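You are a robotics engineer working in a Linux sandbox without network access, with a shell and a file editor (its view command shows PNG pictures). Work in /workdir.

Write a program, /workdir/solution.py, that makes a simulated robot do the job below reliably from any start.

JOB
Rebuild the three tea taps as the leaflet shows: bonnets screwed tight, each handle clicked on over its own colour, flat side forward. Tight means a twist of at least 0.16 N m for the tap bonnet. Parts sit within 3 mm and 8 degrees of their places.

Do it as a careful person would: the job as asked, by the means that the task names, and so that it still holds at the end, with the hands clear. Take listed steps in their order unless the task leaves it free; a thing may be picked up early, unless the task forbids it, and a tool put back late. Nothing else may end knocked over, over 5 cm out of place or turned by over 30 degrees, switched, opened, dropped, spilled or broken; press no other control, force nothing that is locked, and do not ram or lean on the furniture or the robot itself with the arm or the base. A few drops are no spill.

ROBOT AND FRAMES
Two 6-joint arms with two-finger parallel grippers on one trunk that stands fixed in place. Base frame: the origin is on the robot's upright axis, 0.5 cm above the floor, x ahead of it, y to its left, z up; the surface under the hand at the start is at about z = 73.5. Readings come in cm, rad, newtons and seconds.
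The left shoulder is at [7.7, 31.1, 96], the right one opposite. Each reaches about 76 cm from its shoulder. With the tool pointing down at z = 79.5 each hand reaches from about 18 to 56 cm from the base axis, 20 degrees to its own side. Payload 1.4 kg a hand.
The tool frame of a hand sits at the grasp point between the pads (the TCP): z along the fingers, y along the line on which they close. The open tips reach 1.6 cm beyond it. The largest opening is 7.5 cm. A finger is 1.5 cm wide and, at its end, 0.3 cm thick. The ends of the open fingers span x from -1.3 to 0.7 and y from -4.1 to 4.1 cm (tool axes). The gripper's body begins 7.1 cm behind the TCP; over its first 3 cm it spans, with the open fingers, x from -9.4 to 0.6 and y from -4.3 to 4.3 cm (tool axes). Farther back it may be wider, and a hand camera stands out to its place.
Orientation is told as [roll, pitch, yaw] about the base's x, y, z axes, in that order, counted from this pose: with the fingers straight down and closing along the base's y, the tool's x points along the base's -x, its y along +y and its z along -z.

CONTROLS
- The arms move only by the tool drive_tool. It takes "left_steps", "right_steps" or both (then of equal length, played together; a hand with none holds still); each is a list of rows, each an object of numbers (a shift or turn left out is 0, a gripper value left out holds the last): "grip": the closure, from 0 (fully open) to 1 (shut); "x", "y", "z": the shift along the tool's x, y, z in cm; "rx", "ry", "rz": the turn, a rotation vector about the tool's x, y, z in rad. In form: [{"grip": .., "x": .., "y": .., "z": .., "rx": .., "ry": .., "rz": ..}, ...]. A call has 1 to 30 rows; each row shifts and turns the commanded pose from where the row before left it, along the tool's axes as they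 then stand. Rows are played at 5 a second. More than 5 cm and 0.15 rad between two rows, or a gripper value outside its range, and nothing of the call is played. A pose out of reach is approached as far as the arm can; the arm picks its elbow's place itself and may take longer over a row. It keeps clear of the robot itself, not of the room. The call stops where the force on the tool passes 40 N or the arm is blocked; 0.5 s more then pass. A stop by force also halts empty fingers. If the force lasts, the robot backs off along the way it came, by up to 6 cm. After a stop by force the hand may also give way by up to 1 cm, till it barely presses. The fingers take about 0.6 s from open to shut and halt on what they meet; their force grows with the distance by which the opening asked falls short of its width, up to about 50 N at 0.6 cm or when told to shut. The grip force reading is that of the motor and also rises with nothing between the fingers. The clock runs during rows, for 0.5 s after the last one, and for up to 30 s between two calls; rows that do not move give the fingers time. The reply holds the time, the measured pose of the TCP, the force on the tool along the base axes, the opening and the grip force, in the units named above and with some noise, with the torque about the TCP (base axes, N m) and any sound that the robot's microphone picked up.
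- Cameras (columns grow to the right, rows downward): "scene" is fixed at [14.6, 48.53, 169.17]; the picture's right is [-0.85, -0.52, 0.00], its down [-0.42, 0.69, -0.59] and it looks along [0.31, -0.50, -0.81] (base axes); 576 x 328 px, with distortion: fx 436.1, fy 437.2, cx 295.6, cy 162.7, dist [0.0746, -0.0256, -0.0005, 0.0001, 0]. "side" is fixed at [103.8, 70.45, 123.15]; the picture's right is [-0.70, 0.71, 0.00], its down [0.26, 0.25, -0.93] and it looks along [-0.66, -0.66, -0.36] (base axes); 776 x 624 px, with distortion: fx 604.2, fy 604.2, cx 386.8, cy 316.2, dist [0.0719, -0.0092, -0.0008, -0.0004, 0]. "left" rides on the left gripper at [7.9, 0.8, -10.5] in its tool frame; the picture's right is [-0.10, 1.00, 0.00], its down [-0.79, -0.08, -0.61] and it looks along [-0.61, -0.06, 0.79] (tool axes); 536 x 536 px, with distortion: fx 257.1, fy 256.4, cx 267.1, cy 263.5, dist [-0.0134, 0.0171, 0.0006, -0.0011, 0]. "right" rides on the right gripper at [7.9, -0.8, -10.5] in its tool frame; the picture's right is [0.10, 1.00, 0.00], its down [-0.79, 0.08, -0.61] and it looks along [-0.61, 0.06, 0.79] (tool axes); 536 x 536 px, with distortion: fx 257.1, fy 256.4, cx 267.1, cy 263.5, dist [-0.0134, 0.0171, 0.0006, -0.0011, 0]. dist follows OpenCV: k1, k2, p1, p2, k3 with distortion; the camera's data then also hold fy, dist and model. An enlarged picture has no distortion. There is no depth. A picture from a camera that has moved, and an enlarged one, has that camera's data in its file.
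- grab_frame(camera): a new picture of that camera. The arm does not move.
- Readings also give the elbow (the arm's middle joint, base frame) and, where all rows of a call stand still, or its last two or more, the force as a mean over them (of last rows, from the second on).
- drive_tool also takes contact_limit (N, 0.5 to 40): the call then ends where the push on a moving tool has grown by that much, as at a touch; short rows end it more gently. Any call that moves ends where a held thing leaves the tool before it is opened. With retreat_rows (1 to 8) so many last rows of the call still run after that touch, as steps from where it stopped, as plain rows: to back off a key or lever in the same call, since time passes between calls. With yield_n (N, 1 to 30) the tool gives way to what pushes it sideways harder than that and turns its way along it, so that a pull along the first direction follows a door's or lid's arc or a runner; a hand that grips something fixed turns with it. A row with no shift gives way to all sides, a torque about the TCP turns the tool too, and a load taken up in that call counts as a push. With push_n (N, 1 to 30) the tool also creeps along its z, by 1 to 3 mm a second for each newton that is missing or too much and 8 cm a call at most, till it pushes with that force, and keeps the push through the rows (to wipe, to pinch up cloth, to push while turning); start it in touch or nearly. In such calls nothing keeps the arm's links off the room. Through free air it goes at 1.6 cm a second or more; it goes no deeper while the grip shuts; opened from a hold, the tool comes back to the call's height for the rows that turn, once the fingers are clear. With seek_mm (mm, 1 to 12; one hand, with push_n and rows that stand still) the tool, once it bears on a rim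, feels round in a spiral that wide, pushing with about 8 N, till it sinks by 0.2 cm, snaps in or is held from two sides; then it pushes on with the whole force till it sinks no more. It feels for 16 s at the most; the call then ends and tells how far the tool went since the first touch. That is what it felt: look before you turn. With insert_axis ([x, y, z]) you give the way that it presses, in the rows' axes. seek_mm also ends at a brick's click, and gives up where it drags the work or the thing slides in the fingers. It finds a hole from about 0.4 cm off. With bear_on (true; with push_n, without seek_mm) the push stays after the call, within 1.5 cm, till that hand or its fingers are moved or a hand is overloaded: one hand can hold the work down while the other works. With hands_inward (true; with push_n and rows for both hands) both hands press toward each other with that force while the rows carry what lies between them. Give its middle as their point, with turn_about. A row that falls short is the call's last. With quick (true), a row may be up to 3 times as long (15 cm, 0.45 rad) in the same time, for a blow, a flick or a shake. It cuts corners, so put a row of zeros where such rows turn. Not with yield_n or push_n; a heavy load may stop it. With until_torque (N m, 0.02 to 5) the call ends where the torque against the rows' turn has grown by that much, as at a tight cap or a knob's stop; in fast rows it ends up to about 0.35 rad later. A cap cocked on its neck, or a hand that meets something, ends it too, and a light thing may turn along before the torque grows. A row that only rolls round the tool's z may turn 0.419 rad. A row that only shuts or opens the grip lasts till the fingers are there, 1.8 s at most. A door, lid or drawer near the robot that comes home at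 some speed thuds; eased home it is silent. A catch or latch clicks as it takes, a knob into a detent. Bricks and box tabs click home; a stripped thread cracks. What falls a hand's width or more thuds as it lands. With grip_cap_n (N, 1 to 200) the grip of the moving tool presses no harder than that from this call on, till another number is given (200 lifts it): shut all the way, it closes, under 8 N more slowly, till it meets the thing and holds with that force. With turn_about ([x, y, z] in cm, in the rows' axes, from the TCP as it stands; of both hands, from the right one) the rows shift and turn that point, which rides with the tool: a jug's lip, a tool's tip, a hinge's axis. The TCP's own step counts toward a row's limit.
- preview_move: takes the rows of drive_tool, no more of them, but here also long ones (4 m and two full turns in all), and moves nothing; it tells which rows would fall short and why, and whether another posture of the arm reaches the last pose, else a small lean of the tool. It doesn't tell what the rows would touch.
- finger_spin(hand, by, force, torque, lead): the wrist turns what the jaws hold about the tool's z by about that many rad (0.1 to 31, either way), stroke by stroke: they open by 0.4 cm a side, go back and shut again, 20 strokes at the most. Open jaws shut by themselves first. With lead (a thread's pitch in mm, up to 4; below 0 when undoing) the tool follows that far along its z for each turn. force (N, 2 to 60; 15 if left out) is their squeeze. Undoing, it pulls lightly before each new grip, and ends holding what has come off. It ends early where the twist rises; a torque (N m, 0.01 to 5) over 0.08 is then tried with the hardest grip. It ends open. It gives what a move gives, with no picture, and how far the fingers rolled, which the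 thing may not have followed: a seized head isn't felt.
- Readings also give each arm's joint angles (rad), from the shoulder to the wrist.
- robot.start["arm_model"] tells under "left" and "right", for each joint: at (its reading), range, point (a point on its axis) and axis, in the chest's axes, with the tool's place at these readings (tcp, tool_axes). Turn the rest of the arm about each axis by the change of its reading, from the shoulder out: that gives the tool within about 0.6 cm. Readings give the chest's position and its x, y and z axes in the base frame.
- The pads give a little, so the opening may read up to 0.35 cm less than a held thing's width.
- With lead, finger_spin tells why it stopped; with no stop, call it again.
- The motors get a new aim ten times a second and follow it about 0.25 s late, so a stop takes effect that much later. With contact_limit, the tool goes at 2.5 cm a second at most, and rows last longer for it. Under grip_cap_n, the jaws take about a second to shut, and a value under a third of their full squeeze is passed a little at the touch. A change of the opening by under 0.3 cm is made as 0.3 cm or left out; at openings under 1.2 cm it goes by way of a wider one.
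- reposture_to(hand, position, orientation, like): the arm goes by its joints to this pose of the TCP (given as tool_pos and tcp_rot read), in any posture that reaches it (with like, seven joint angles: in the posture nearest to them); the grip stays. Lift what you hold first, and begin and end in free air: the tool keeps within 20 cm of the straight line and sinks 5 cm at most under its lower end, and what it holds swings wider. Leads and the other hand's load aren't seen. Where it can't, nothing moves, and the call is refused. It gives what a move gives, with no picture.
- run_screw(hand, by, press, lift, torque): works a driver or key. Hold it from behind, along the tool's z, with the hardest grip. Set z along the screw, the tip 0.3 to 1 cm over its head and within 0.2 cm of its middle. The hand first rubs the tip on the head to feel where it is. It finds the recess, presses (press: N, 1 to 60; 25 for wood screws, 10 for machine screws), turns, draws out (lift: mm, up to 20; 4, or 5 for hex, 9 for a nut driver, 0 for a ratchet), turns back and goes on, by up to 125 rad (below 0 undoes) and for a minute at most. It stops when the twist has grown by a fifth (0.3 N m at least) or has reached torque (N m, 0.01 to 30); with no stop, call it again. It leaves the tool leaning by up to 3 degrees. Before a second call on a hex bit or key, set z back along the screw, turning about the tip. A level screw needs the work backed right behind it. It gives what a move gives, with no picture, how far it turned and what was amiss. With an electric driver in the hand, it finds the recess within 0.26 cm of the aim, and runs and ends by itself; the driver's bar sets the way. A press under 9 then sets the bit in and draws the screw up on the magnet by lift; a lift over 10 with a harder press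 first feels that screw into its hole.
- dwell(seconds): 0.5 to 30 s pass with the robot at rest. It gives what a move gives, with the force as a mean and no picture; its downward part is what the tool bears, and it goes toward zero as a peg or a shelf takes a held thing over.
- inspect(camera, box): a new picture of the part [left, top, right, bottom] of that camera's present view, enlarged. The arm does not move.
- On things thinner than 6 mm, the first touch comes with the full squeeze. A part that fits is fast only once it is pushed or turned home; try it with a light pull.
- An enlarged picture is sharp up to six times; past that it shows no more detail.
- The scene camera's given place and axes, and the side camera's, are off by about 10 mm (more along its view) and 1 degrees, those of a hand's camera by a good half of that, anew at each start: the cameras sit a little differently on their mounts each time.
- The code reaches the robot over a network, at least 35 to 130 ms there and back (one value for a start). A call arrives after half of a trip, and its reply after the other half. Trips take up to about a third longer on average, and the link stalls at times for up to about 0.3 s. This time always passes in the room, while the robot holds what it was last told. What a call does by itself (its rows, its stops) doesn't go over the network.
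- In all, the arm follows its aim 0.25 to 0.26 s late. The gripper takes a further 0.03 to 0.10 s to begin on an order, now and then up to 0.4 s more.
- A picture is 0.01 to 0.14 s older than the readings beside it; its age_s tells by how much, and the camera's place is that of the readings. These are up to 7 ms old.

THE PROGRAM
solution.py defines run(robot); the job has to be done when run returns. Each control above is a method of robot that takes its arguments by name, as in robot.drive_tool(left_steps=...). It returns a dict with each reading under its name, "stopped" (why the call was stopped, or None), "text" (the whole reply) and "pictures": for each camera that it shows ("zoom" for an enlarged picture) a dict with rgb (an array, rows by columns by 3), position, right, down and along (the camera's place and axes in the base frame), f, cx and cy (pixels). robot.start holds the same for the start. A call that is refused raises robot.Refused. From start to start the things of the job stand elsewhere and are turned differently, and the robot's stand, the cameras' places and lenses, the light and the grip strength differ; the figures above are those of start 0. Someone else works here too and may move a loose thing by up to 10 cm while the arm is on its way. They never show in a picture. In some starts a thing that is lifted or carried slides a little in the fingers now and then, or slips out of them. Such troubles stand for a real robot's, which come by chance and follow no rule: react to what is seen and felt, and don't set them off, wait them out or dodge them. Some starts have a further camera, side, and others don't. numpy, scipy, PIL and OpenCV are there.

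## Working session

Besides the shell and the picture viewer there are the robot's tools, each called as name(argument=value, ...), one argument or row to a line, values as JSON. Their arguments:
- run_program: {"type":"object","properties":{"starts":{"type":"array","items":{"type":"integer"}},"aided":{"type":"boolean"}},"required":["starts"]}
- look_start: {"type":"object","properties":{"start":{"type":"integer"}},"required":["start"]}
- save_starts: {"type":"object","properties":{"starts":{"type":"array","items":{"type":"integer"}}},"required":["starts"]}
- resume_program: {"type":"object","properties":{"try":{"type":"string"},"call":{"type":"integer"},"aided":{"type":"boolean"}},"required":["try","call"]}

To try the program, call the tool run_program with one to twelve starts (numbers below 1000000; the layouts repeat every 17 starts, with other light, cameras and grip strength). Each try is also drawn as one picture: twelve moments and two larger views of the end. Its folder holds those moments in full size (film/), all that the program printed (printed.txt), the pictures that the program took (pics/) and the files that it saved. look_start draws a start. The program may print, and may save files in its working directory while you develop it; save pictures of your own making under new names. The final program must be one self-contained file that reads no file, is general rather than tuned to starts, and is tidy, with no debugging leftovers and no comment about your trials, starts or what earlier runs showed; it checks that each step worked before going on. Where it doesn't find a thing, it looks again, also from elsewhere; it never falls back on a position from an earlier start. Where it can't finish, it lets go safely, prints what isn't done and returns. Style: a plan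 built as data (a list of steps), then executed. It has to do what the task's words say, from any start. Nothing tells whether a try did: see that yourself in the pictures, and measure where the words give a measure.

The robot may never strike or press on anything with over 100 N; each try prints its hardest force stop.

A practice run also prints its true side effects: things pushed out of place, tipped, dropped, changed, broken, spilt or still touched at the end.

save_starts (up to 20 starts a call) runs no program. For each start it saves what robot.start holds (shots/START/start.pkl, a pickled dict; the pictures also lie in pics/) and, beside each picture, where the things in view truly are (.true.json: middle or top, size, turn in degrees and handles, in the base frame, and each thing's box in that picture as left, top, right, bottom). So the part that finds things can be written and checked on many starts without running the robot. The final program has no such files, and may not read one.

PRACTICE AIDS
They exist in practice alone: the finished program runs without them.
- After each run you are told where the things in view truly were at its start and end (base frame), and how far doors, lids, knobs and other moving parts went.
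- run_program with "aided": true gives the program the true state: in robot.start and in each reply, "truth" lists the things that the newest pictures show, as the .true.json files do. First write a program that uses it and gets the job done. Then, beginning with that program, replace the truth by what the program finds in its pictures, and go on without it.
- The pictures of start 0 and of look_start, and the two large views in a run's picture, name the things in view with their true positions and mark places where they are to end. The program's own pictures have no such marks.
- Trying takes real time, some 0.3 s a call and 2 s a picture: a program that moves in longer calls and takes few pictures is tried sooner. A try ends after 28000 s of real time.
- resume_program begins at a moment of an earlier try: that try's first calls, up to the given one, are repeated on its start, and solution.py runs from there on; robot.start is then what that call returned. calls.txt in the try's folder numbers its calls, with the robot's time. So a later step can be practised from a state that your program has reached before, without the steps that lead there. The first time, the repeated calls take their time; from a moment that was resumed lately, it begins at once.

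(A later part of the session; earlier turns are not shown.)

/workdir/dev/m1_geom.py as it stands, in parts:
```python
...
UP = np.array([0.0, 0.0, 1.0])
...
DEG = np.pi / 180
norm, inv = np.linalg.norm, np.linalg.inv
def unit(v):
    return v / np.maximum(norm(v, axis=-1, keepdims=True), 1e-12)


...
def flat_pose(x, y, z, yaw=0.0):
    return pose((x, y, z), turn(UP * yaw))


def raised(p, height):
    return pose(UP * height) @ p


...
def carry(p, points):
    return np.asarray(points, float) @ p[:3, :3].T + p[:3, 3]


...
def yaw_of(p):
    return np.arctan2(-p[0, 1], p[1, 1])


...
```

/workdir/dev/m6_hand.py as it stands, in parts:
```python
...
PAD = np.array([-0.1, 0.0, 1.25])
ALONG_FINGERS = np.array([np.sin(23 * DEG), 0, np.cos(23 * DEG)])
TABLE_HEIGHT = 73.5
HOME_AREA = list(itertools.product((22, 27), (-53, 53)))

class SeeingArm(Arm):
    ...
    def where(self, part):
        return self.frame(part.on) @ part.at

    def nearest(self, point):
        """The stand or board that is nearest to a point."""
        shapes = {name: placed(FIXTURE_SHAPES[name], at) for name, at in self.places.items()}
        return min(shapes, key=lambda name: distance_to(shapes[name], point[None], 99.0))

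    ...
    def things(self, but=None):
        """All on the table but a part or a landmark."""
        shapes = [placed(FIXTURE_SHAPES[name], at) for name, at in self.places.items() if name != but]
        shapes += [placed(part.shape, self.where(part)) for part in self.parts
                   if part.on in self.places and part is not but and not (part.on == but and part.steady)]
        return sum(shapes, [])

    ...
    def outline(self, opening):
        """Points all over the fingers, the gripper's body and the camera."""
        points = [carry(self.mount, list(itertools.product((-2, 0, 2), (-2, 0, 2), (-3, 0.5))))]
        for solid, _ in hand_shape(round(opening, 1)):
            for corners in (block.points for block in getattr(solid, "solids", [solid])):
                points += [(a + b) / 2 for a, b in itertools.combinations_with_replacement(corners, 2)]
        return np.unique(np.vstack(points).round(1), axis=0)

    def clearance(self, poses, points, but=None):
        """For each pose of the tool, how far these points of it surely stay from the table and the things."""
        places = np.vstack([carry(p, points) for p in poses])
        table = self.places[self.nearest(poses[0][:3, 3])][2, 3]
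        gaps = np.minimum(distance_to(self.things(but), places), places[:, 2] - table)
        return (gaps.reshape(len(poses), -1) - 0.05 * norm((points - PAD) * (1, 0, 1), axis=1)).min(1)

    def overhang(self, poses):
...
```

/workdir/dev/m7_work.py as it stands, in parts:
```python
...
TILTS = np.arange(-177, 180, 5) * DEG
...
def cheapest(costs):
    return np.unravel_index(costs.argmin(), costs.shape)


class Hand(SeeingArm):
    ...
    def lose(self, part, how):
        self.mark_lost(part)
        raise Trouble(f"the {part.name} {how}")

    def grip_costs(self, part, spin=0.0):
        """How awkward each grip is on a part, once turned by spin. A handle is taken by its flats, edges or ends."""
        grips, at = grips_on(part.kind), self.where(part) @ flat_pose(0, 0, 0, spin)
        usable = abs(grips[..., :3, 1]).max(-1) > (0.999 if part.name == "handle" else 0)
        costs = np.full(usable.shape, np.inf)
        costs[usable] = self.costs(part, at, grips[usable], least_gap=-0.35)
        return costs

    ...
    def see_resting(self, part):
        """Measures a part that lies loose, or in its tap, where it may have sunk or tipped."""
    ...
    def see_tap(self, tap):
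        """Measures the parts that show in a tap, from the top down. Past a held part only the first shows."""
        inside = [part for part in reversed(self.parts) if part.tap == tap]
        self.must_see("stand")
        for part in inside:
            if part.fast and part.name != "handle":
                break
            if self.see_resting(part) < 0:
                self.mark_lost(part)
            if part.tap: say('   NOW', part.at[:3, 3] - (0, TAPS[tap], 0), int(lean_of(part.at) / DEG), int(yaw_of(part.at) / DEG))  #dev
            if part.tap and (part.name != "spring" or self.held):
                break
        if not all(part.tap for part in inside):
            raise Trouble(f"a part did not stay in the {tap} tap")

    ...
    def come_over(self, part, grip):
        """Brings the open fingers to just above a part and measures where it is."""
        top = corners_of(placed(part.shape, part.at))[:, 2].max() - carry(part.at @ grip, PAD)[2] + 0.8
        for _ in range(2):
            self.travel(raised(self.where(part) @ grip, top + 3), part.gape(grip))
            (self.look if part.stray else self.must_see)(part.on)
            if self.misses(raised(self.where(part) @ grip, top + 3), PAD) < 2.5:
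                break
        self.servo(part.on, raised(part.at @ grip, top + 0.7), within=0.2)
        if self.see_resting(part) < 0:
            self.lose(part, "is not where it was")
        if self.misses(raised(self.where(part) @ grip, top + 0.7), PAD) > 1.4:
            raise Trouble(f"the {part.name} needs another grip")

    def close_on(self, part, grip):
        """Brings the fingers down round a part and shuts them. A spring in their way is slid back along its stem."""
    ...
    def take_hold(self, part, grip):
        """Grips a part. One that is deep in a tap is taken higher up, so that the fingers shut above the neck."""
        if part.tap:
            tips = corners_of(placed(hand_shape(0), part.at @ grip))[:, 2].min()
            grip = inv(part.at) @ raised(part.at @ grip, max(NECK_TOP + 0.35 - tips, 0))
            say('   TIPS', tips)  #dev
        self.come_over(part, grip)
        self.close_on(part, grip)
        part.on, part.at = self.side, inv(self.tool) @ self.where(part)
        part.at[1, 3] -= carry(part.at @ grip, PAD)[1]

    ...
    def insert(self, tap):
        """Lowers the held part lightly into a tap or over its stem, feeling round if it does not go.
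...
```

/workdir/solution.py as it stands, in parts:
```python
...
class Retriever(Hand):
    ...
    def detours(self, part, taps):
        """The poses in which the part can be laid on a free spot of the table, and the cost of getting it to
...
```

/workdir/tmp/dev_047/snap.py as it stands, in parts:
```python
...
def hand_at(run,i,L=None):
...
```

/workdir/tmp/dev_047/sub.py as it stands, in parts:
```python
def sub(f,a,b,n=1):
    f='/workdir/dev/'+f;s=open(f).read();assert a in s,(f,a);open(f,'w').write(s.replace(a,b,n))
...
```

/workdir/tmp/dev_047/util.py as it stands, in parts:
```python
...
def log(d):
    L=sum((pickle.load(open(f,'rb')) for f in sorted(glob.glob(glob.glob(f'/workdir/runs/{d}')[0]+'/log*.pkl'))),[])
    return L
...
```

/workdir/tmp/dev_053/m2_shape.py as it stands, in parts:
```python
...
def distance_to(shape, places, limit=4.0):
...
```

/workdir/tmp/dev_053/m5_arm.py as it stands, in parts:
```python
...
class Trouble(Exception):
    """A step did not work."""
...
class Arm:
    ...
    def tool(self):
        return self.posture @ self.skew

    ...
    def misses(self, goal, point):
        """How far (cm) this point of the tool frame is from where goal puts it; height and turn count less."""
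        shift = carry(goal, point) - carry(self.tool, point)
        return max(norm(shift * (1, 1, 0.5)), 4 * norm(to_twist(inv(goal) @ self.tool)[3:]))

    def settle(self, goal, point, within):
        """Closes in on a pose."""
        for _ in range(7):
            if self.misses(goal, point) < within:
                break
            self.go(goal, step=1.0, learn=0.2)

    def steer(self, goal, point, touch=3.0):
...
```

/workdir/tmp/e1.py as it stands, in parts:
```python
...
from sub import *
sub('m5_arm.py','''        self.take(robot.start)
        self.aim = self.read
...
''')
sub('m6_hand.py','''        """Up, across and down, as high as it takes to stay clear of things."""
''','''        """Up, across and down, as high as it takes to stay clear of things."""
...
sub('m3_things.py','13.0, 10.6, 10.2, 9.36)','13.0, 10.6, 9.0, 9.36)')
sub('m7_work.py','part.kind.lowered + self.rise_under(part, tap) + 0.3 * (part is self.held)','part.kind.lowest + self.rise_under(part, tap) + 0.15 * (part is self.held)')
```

```bash
cd /workdir; export OMP_NUM_THREADS=1; cat > tmp/q.py <<'E'
import sys;sys.path.insert(0,'/workdir/dev')
from snap import *
np.set_printoptions(precision=1,suppress=True,linewidth=200)
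run='055_start418'
L=util.log(run)
job,h,e=hand_at(run,710,L)
print(h.places['stand'][:3,3],yaw_of(h.places['stand'])/DEG)
print('points',h.chain.points, 'tool',h.chain.tool[:3,3]); print('in tool',carry(inv(h.chain.tool),h.chain.points))
n=0
for i,e in enumerate(L):
    if e['kind']!='pic' and e['r'].get('stopped'):
        s=e['side'];t=e['read']@e['skew'];n+=1
        if n<6: print(i,s,e['r']['stopped'],e['r'][s+'_ft_force'],'tool',t[:3,3],'z',t[:3,2],'wrist',carry(t,(-4.4,0,-20)),'elbow',e['r'][s+'_elbow'],e['r'][s+'_joint angles'])
print(n)
E
python3 tmp/q.py; grep -l "blocked" runs/0[45]*/calls.txt 2>/dev/null | head -20; ls runs/055_start418 runs/055_start418/film
```

```text
[51.  -4.4 73.9] -4.854326019903594
points [[  6.  -30.   91.9]
 [  7.7 -29.   96. ]
 [ 12.7 -26.2 121.8]
 [ 34.7 -14.  124. ]
 [ 38.2 -12.  116.7]
 [ 34.8 -14.  113.1]] tool [ 30.6 -13.9  99.9]
in tool [[ 24.8 -16.1   7.6]
 [ 23.  -15.1   3.5]
 [ 17.6 -12.2 -22.2]
 [ -4.4  -0.  -24. ]
 [ -7.8   1.9 -16.6]
 [ -4.4   0.  -13.1]]
714 right stopped in row 2 (right hand): the arm was blocked; the commanded pose is now the measured one [-0.3, -0.1, -0.2] tool [ 34.5 -15.8  79.6] z [-0.4  0.  -0.9] wrist [ 46.7 -15.9  96.1] elbow [28.1, -22.0, 111.29] [0.346, 0.953, 0.0, 1.36, 1.278, 1.426, 0.314]
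715 right stopped in row 1 (right hand): the arm was blocked; the commanded pose is now the measured one [-0.2, -0.5, 0.0] tool [ 34.6 -15.8  79.5] z [-0.4  0.  -0.9] wrist [ 46.8 -15.9  95.9] elbow [28.2, -22.01, 111.1] [0.346, 0.962, 0.0, 1.351, 1.278, 1.426, 0.314]
740 right stopped in row 5 (right hand): the arm was blocked; the commanded pose is now the measured one [0.3, 0.5, -0.1] tool [ 34.8 -15.5  78.5] z [-0.4  0.  -0.9] wrist [ 46.  -15.6  95.6] elbow [27.81, -22.01, 111.8] [0.353, 0.932, 0.0, 1.415, 1.182, 1.44, 0.332]
741 right stopped in row 4 (right hand): the arm was blocked; the commanded pose is now the measured one [0.7, -0.8, 0.2] tool [ 35.2 -15.4  78. ] z [-0.3  0.  -0.9] wrist [ 46.  -15.7  95.4] elbow [27.8, -22.01, 111.7] [0.353, 0.934, 0.0, 1.421, 1.154, 1.442, 0.33]
742 right stopped in row 3 (right hand): the arm was blocked; the commanded pose is now the measured one [1.1, 0.1, -0.2] tool [ 35.9 -15.1  77.6] z [-0.3  0.  -0.9] wrist [ 46.4 -15.5  95.2] elbow [28.0, -21.91, 111.39] [0.353, 0.949, 0.0, 1.398, 1.14, 1.442, 0.332]
29
runs/055_start418:
calls.txt
film
film.png
log0.pkl
log1.pkl
log2.pkl
log3.pkl
log4.pkl
out.txt
pics
printed.txt
snaps.pkl
solution.py

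runs/055_start418/film:
00_0s.png
01_79s.png
02_136s.png
03_267s.png
04_408s.png
05_694s.png
06_860s.png
07_1175s.png
08_1446s.png
09_1981s.png
10_2315s.png
11_2636s.png
```

View /workdir/runs/055_start418/film.png

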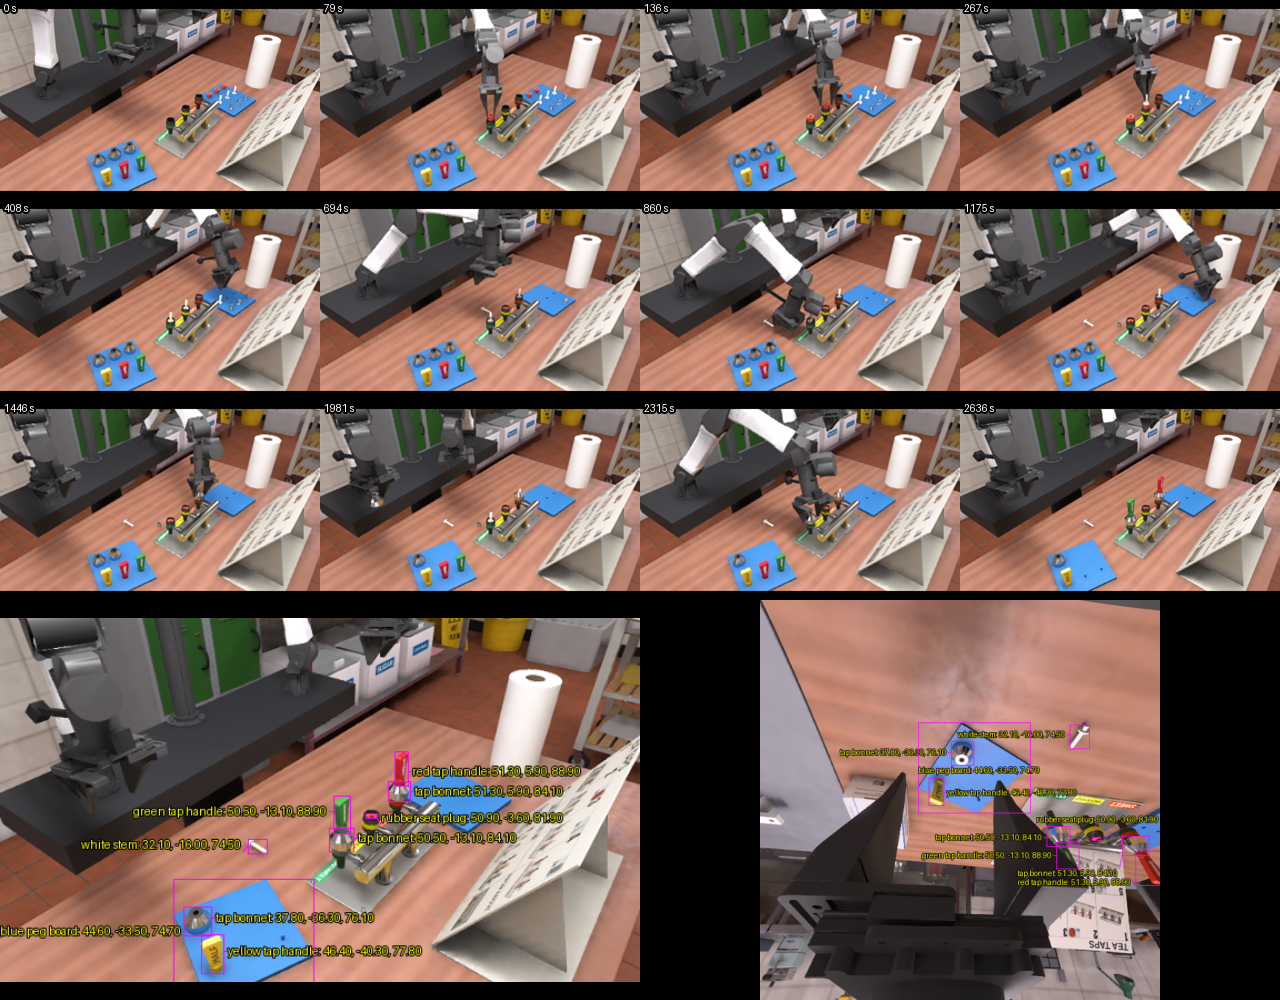

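```bash
cd /workdir; export OMP_NUM_THREADS=1; cat > tmp/q.py <<'E'
import sys;sys.path.insert(0,'/workdir/dev')
from snap import *
np.set_printoptions(precision=1,suppress=True,linewidth=200)
run='055_start418'
L=util.log(run)
job,h,e=hand_at(run,710,L)
S0=h.places['stand']
for i,e in enumerate(L):
    if e['kind']!='pic' and e['r'].get('stopped'):
        s=e['side'];t=e['read']@e['skew']
        print(i,s[0],'tilt',round(np.arctan2(t[0,2],-t[2,2])/DEG),'tool',t[:3,3],'green tip in tool',carry(inv(t)@S0,(0,-9.5,13)),'neck',carry(inv(t)@S0,(-1.5,-9.5,9.7)),[ (k,v) for k,v in e['r'].items() if 'outside' in str(v) and k!='text'], e['r'][s+'_ft_force'])
print(L[714]['r']['text'])
E
python3 tmp/q.py; grep -c "stopped\|blocked" runs/04[6-9]*/calls.txt runs/05*/calls.txt | grep -v ":0" | head; head -5 runs/055_start418/calls.txt
```

```text
714 r tilt -24 tool [ 34.5 -15.8  79.6] green tip in tool [-11.4   2.  -13. ] neck [-11.4   2.1  -9.4] [] [-0.3, -0.1, -0.2]
715 r tilt -24 tool [ 34.6 -15.8  79.5] green tip in tool [-11.2   1.9 -13.1] neck [-11.2   2.   -9.5] [] [-0.2, -0.5, 0.0]
740 r tilt -21 tool [ 34.8 -15.5  78.5] green tip in tool [-11.4   1.6 -13.3] neck [-11.2   1.7  -9.6] [] [0.3, 0.5, -0.1]
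741 r tilt -20 tool [ 35.2 -15.4  78. ] green tip in tool [-11.2   1.6 -13.3] neck [-10.9   1.6  -9.7] [] [0.7, -0.8, 0.2]
742 r tilt -18 tool [ 35.9 -15.1  77.6] green tip in tool [-10.6   1.4 -13.3] neck [-10.3   1.4  -9.7] [] [1.1, 0.1, -0.2]
760 r tilt -22 tool [ 34.5 -15.8  79.1] green tip in tool [-11.6   1.8 -13.2] neck [-11.5   2.   -9.5] [] [0.8, -0.4, 0.1]
786 r tilt -20 tool [ 34.9 -15.7  78.5] green tip in tool [-11.4   2.  -13.2] neck [-11.2   2.   -9.6] [] [0.4, 0.7, 0.9]
787 r tilt -20 tool [ 35.1 -15.7  78.2] green tip in tool [-11.3   1.9 -13.2] neck [-11.    2.   -9.6] [] [0.7, -0.5, 0.4]
788 r tilt -19 tool [ 35.3 -15.6  78. ] green tip in tool [-11.1   1.9 -13.3] neck [-10.8   1.9  -9.7] [] [-0.4, 0.2, 0.3]
789 r tilt -18 tool [ 35.8 -15.5  77.4] green tip in tool [-10.9   1.8 -13.3] neck [-10.5   1.8  -9.7] [('stopped', 'stopped in row 3 (right hand): the arm was blocked (forearm on something outside); the commanded pose is now the measured one'), ('stopped in row 3 (right hand)', 'the arm was blocked (forearm on something outside); the commanded pose is now the measured one')] [-0.4, -0.2, -0.5]
790 r tilt -19 tool [ 35.6 -15.5  78.1] green tip in tool [-11.    1.7 -13. ] neck [-10.6   1.8  -9.4] [] [1.0, 0.3, -0.8]
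791 r tilt -19 tool [ 35.5 -15.5  78. ] green tip in tool [-11.    1.7 -13.2] neck [-10.7   1.8  -9.6] [] [0.4, -0.1, -0.3]
792 r tilt -18 tool [ 35.9 -15.4  77.6] green tip in tool [-10.7   1.7 -13.3] neck [-10.3   1.7  -9.7] [('stopped', 'stopped in row 3 (right hand): the arm was blocked (forearm on something outside); the commanded pose is now the measured one'), ('stopped in row 3 (right hand)', 'the arm was blocked (forearm on something outside); the commanded pose is now the measured one')] [0.9, 1.0, 0.4]
806 r tilt -24 tool [ 33.7 -16.1  79.8] green tip in tool [-12.2   2.1 -13.2] neck [-12.1   2.3  -9.5] [('stopped', 'stopped in row 3 (right hand): the arm was blocked (forearm on something outside); the commanded pose is now the measured one'), ('stopped in row 3 (right hand)', 'the arm was blocked (forearm on something outside); the commanded pose is now the measured one')] [1.1, 0.4, 0.2]
807 r tilt -23 tool [ 34.2 -16.   79.3] green tip in tool [-11.9   2.  -13.2] neck [-11.8   2.2  -9.5] [] [-0.6, 0.7, 0.7]
808 r tilt -22 tool [ 34.3 -15.9  79.2] green tip in tool [-11.8   2.  -13.2] neck [-11.7   2.1  -9.6] [] [-0.5, 0.8, 0.0]
809 r tilt -22 tool [ 34.4 -15.9  79. ] green tip in tool [-11.7   2.  -13.2] neck [-11.6   2.1  -9.6] [] [-0.6, 0.3, -0.5]
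810 r tilt -22 tool [ 34.6 -15.8  78.9] green tip in tool [-11.5   1.9 -13.2] neck [-11.4   2.   -9.6] [] [-0.3, 0.4, -0.1]
831 r tilt -24 tool [ 34.4 -15.7  79.5] green tip in tool [-11.4   1.8 -13.2] neck [-11.4   1.9  -9.5] [] [-0.1, 0.0, 0.6]
839 r tilt -18 tool [ 37.1 -15.1  77.4] green tip in tool [ -9.6   1.7 -13. ] neck [-9.2  1.7 -9.4] [('stopped', 'stopped in row 2 (right hand): the arm was blocked (forearm on something outside); the commanded pose is now the measured one'), ('stopped in row 2 (right hand)', 'the arm was blocked (forearm on something outside); the commanded pose is now the measured one')] [0.6, 0.1, 0.0]
858 r tilt -25 tool [ 34.6 -15.7  79.6] green tip in tool [-11.2   1.9 -13.1] neck [-11.2   2.   -9.5] [('stopped', 'stopped in row 3 (right hand): the arm was blocked (forearm on something outside); the commanded pose is now the measured one'), ('stopped in row 3 (right hand)', 'the arm was blocked (forearm on something outside); the commanded pose is now the measured one')] [0.2, 0.6, -0.1]
884 r tilt -22 tool [ 34.6 -15.9  78.8] green tip in tool [-11.5   2.1 -13.2] neck [-11.3   2.2  -9.6] [] [0.4, -0.4, 0.4]
885 r tilt -21 tool [ 34.8 -15.8  78.6] green tip in tool [-11.4   2.1 -13.2] neck [-11.2   2.2  -9.6] [('stopped', 'stopped in row 3 (right hand): the arm was blocked (forearm on something outside); the commanded pose is now the measured one'), ('stopped in row 3 (right hand)', 'the arm was blocked (forearm on something outside); the commanded pose is now the measured one')] [-0.5, -0.3, 0.0]
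886 r tilt -21 tool [ 35.  -15.8  78.5] green tip in tool [-11.3   2.1 -13.2] neck [-11.1   2.1  -9.6] [] [0.2, -0.2, -0.1]
887 r tilt -19 tool [ 35.5 -15.6  78. ] green tip in tool [-10.9   1.9 -13.2] neck [-10.6   2.   -9.6] [] [0.8, -0.1, -0.4]
888 r tilt -19 tool [ 35.6 -15.6  77.9] green tip in tool [-10.8   1.9 -13.2] neck [-10.5   2.   -9.6] [('stopped', 'stopped in row 3 (right hand): the arm was blocked (forearm on something outside); the commanded pose is now the measured one'), ('stopped in row 3 (right hand)', 'the arm was blocked (forearm on something outside); the commanded pose is now the measured one')] [0.3, -0.2, 0.3]
892 r tilt -19 tool [ 35.8 -15.5  77.6] green tip in tool [-10.8   1.9 -13.3] neck [-10.4   1.9  -9.7] [('stopped', 'stopped in row 1 (right hand): the arm was blocked (forearm on something outside); the commanded pose is now the measured one'), ('stopped in row 1 (right hand)', 'the arm was blocked (forearm on something outside); the commanded pose is now the measured one')] [2.2, 0.7, 0.6]
902 r tilt -26 tool [ 33.3 -16.4  80.7] green tip in tool [-12.5   2.4 -13. ] neck [-12.6   2.6  -9.4] [] [1.0, -0.3, 0.8]
957 r tilt -24 tool [ 34.7 -15.8  76.7] green tip in tool [-10.    2.  -15.5] neck [-10.    2.1 -11.9] [('stopped', 'stopped in row 2 (right hand): the arm was blocked (forearm on something outside); the commanded pose is now the measured one'), ('stopped in row 2 (right hand)', 'the arm was blocked (forearm on something outside); the commanded pose is now the measured one')] [0.6, -0.3, -1.1]
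1 0.8 s reposture_to
2 4.7 s drive_tool
3 4.9 s inspect
4 5.8 s reposture_to
5 10.7 s drive_toolTraceback (most recent call last):
  File "/workdir/tmp/q.py", line 12, in <module>
    print(L[714]['r']['text'])
          ~~~~~~~~~~~^^^^^^^^
KeyError: 'text'
```

```bash
cd /workdir; export OMP_NUM_THREADS=1; cp -r dev tmp/dev_055; cat > tmp/e.py <<'E'
import sys;sys.path.insert(0,'dev')
from sub import *
sub('m6_hand.py','''TABLE_HEIGHT = 73.5
''','''WRIST = np.array([-4.4, 0.0, -13.2])
WRIST_MOTOR = np.array(list(itertools.product((5, 7, 9), (-3, -1, 1, 3))))
TABLE_HEIGHT = 73.5
''',1)
sub('m6_hand.py','''        """For each pose of the tool, how far these points of it surely stay from the table and the things."""
        places = np.vstack([carry(p, points) for p in poses])
        table = self.places[self.nearest(poses[0][:3, 3])][2, 3]
        gaps = np.minimum(distance_to(self.things(but), places), places[:, 2] - table)
        return (gaps.reshape(len(poses), -1) - 0.05 * norm((points - PAD) * (1, 0, 1), axis=1)).min(1)
''','''        """For each pose of the tool, how far these points of it and the wrist surely stay from everything."""
        places = np.hstack([[carry(p, points) for p in poses], self.under_wrist(np.array(poses))]).reshape(-1, 3)
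        doubts = np.append(0.05 * norm((points - PAD) * (1, 0, 1), axis=1), np.ones(len(WRIST_MOTOR)))
        table = self.places[self.nearest(poses[0][:3, 3])][2, 3]
        gaps = np.minimum(distance_to(self.things(but), places), places[:, 2] - table)
        return (gaps.reshape(len(poses), -1) - doubts).min(1)
''',1)
sub('m6_hand.py','''    def clearance(self''','''    def under_wrist(self, poses):
        """For each pose of the tool, points under the wrist's motor. It stands out ahead however the hand is turned."""
        middles = poses[:, :3, :3] @ WRIST + poses[:, :3, 3]
        aside = unit(np.cross(UP, middles - self.chain.points[0]))
        return middles[:, None] + WRIST_MOTOR @ np.stack([unit(np.cross(poses[:, :3, 2], aside)), aside], 1)

    def clearance(self''',1)
sub('m5_arm.py','''        for _ in range(7):
            if self.misses(goal, point) < within:
''','''        for _ in range(7):
            if self.stopped:
                raise Trouble("the arm has met something")
            if self.misses(goal, point) < within:
''',1)
sub('m7_work.py','''        """Brings the open fingers to just above a part and measures where it is."""''','''        """Brings the open fingers to just above a part and measures where it is. Gives the grip anew: it need
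        not turn with a spring about its axis."""''',1)
sub('m7_work.py','''        if self.see_resting(part) < 0:
            self.lose(part, "is not where it was")
        if self.misses(raised(self.where(part) @ grip, top + 0.7), PAD) > 1.4:
            raise Trouble(f"the {part.name} needs another grip")
''','''        before = part.at
        if self.see_resting(part) < 0:
            self.lose(part, "is not where it was")
        if part.name == "spring":
            grip = flat_pose(0, 0, 0, yaw_of(inv(part.at) @ before)) @ grip
        if self.misses(raised(self.where(part) @ grip, top + 0.7), PAD) > 1.4:
            raise Trouble(f"the {part.name} needs another grip")
        return grip
''',1)
sub('m7_work.py','''        self.come_over(part, grip)
        self.close_on(part, grip)
        part.on''','''        grip = self.come_over(part, grip)
        self.close_on(part, grip)
        part.on''',1)
E
python3 tmp/e.py; grep -n "def yaw_of" -A4 dev/m1_geom.py; grep -n "def unit" -A3 dev/m1_geom.py; grep -n "def distance_to" -A14 dev/m2_shape.py; cp solution.py tmp/old_sol.py; python3 dev/build.py dev
cat > tmp/q.py <<'E'
import sys,time;sys.path.insert(0,'/workdir/dev')
from snap import *
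np.set_printoptions(precision=2,suppress=True,linewidth=200)
run='055_start418'
L=util.log(run)
job,h,e=hand_at(run,710,L)
t=L[714]['read']@L[714]['skew']
print('gap at block',h.clearance([t],h.outline(2.4)))
print(carry(inv(t),h.under_wrist(t[None])[0]))
stem=[p for p in job.parts if p.name=='stem' and not p.tap][0]
stem.stray=True
t0=time.time();c=h.grip_costs(stem);print(time.time()-t0,[(int(TILTS[i]/DEG) if i<len(TILTS) else i,round(c[i].min(),2)) for i in range(len(c)) if np.isfinite(c[i].min())])
t0=time.time();r,fr,fg=h.detours(stem,['yellow']);print(time.time()-t0,r[0][:3,3],fr)
tot=c+fg;i=cheapest(tot);print(TILTS[i[0]]/DEG,tot.min())
print(yaw_of(flat_pose(0,0,0,1.0)))
E
python3 tmp/q.py
```

```text
75:def yaw_of(p):
76-    return np.arctan2(-p[0, 1], p[1, 1])
77-
78-
79-def lean_of(p):
28:def unit(v):
29-    return v / np.maximum(norm(v, axis=-1, keepdims=True), 1e-12)
30-
31-
202:def distance_to(shape, places, limit=4.0):
203-    out = np.full(len(places), limit)
204-    for solid, p in shape:
205-        middle, radius = ball_round(solid)
206-        near = np.flatnonzero(((places - carry(p, middle)) ** 2).sum(1) < (radius + limit) ** 2)
207-        if len(near):
208-            out[near] = np.minimum(out[near], solid.distance(carry(inv(p), places[near])))
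209-    return out
210-
211-
212-def corners_of(shape):
213-    return np.vstack([np.empty((0, 3))] + [carry(p, solid.corners()) for solid, p in shape])
214-
215-
216-def edges_of(shape, eye, pitch, others=()):
gap at block [-0.47]
[[-10.08  -1.24 -13.65]
 [ -9.46   0.63 -13.35]
 [ -8.84   2.51 -13.05]
 [ -8.21   4.39 -12.75]
 [-11.98  -0.62 -13.65]
 [-11.36   1.26 -13.35]
 [-10.73   3.14 -13.05]
 [-10.11   5.02 -12.75]
 [-13.88   0.01 -13.65]
 [-13.25   1.89 -13.35]
 [-12.63   3.77 -13.05]
 [-12.01   5.65 -12.75]]
0.20681023597717285 [(73, np.float64(10.82)), (78, np.float64(3.71)), (83, np.float64(2.66)), (88, np.float64(0.23)), (93, np.float64(0.2)), (98, np.float64(0.18)), (103, np.float64(0.21)), (108, np.float64(0.28)), (113, np.float64(0.44)), (118, np.float64(0.84)), (123, np.float64(1.64)), (128, np.float64(2.9)), (133, np.float64(4.71)), (72, np.float64(1.15)), (73, np.float64(0.79))]
1.2054615020751953 [ 33.58 -16.    74.71] [4.02 4.02 4.08 1.5  1.16 3.56 3.5  1.09 1.13 1.21 2.37 4.09]
98.0 3.4734557971306663
1.0
```

```bash
cd /workdir; export OMP_NUM_THREADS=1; python3 dev/build.py final; wc -l solution.py; awk 'length>120{print FILENAME": "FNR": "length}' solution.py; grep -n "#dev\|say(\|note_\|LOG\|truth\|open(" solution.py | head; cat > tmp/chk.py <<'E'
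import ast,re,builtins
src=open('solution.py').read();t=ast.parse(src)
names=set()
for n in ast.walk(t):
    if isinstance(n,(ast.FunctionDef,ast.ClassDef)): names.add(n.name)
    elif isinstance(n,ast.Name) and isinstance(n.ctx,ast.Store): names.add(n.id)
    elif isinstance(n,ast.arg): names.add(n.arg)
    elif isinstance(n,ast.alias): names.add((n.asname or n.name).split('.')[0])
print('unused',[n for n in names if len(re.findall(r'\b'+re.escape(n)+r'\b',src))<2])
print('undefined',{n.id for n in ast.walk(t) if isinstance(n,ast.Name) and n.id not in names and not hasattr(builtins,n.id)})
E
python3 tmp/chk.py; python3 -c "import solution"; grep -n "under_wrist\|has met something\|grip = self.come_over" solution.py; head -30 solution.py; cat dev/dry.py | head -40
```

```text
1847 solution.py
unused []
undefined {'trouble'}
856:                raise Trouble("the arm has met something")
1031:    def under_wrist(self, poses):
1039:        places = np.hstack([[carry(p, points) for p in poses], self.under_wrist(np.array(poses))]).reshape(-1, 3)
1297:        grip = self.come_over(part, grip)
"""Rebuilds the three tea taps as the leaflet shows: plugs, stems, springs, bonnets, handles.

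The hand cameras find the tap stand, the boards and the parts by fitting their shapes to the pictures' edges.
run() goes through the list PLAN. Each step is checked by sight, by the torque or by the click. A step that
has not worked is tried again, and a part that was moved or has fallen is sought on the table.
"""

import contextlib
import functools
import itertools
import re
from collections import namedtuple

import cv2
import numpy as np
from scipy.spatial import ConvexHull, KDTree
from scipy.spatial.transform import Rotation

# ---------------------------------------------------------------- poses
# A pose is a 4 x 4 matrix, a twist is (shift, rotation vector); lengths are in cm.

UP = np.array([0.0, 0.0, 1.0])
TOOL_DOWN = np.diag([-1.0, 1.0, -1.0])
DEG = np.pi / 180
norm, inv = np.linalg.norm, np.linalg.inv


def unit(v):
    return v / np.maximum(norm(v, axis=-1, keepdims=True), 1e-12)

"""dry run of the grip planning on all layouts: worst cost, overhang, distance to the kitchen roll"""
import sys,pickle,time;sys.path.insert(0,'/workdir')
import solution as S
from solution import *
S.say=lambda *a:None
LY=pickle.load(open('/workdir/tmp/layouts.pkl','rb'))
class R: pass
def mk(s):
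    r=R();r.start=pickle.load(open(f'/workdir/shots/{s}/start.pkl','rb'));job=Job(r)
    for h in job.hands: h.places=dict(LY[s]);h.park=lambda:None
    for p,c in zip(job.parts[12:],('green','red','yellow')): p.colour=c
    return job
def roll_gap(h,T):
    p=carry(inv(h.places['stand'])@T,h.outline(4));return np.maximum(norm(p[:,:2]-(9.4,50),axis=1)-5.5,p[:,2]-23).min()
if __name__=='__main__':
  for s in map(int,sys.argv[1:]):
    job=mk(s);out=[];t0=time.time();W=[];C=[]
    S.say=lambda *a:C.append(a[-1]) if 'EASIEST' in a[0] else None
    for step in PLAN:
        if step.action not in('fit','seat'): continue
        def pick(h):
            def f(part,grip):
                T=h.where(part)@grip;W.append((h.overhang(T[None])[0],roll_gap(h,T),180-lean_of(T)/DEG));part.on,part.at=h.side,inv(grip)
            return f
        for h in job.hands: h.pick=pick(h)
        h=job.fetch(step.part,step.tap,[step.tap]) if step.action=='fit' else job.fetch('stem',step.tap,TAPS);p=h.held
        if step.action=='fit': p.on,p.tap,p.at='stand',step.tap,in_tap(step.tap,p.kind.seat)
    W=np.array(W);print(s,'over',W[:,0].round().astype(int),'roll %.1f'%W[:,1].min(),'tilt',W[:,2].max().round(),'cost',max(C).round(2))
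```

```bash
cd /workdir; export OMP_NUM_THREADS=1; cp solution.py tmp/final_056.py; mkdir -p tmp/oldp; cp tmp/old_sol.py tmp/oldp/solution.py; sed "s#sys.path.insert(0,'/workdir')#sys.path.insert(0,'/workdir/tmp/oldp')#" dev/dry.py > tmp/oldp/dry.py; python3 dev/build.py dev; (timeout 100 python3 tmp/oldp/dry.py 3 12 > tmp/o.txt 2>&1 &  timeout 100 python3 dev/dry.py 3 12 > tmp/n.txt 2>&1; wait); cat tmp/o.txt tmp/n.txt; python3 dev/build.py final; cmp solution.py tmp/final_056.py
```

```text
3 over [0 0 0 0 0 0 0 1 1 0 0 1 0 2 0] roll 8.3 tilt 48.0 cost 0.82
12 over [0 0 0 0 0 0 0 2 0 0 0 0 0 1 0] roll 4.8 tilt 43.0 cost 0.79
3 over [0 0 0 0 0 0 0 1 1 0 0 1 0 2 0] roll 8.3 tilt 48.0 cost 0.82
12 over [0 0 0 0 0 0 0 2 0 0 0 0 0 1 0] roll 4.8 tilt 43.0 cost 0.79
```

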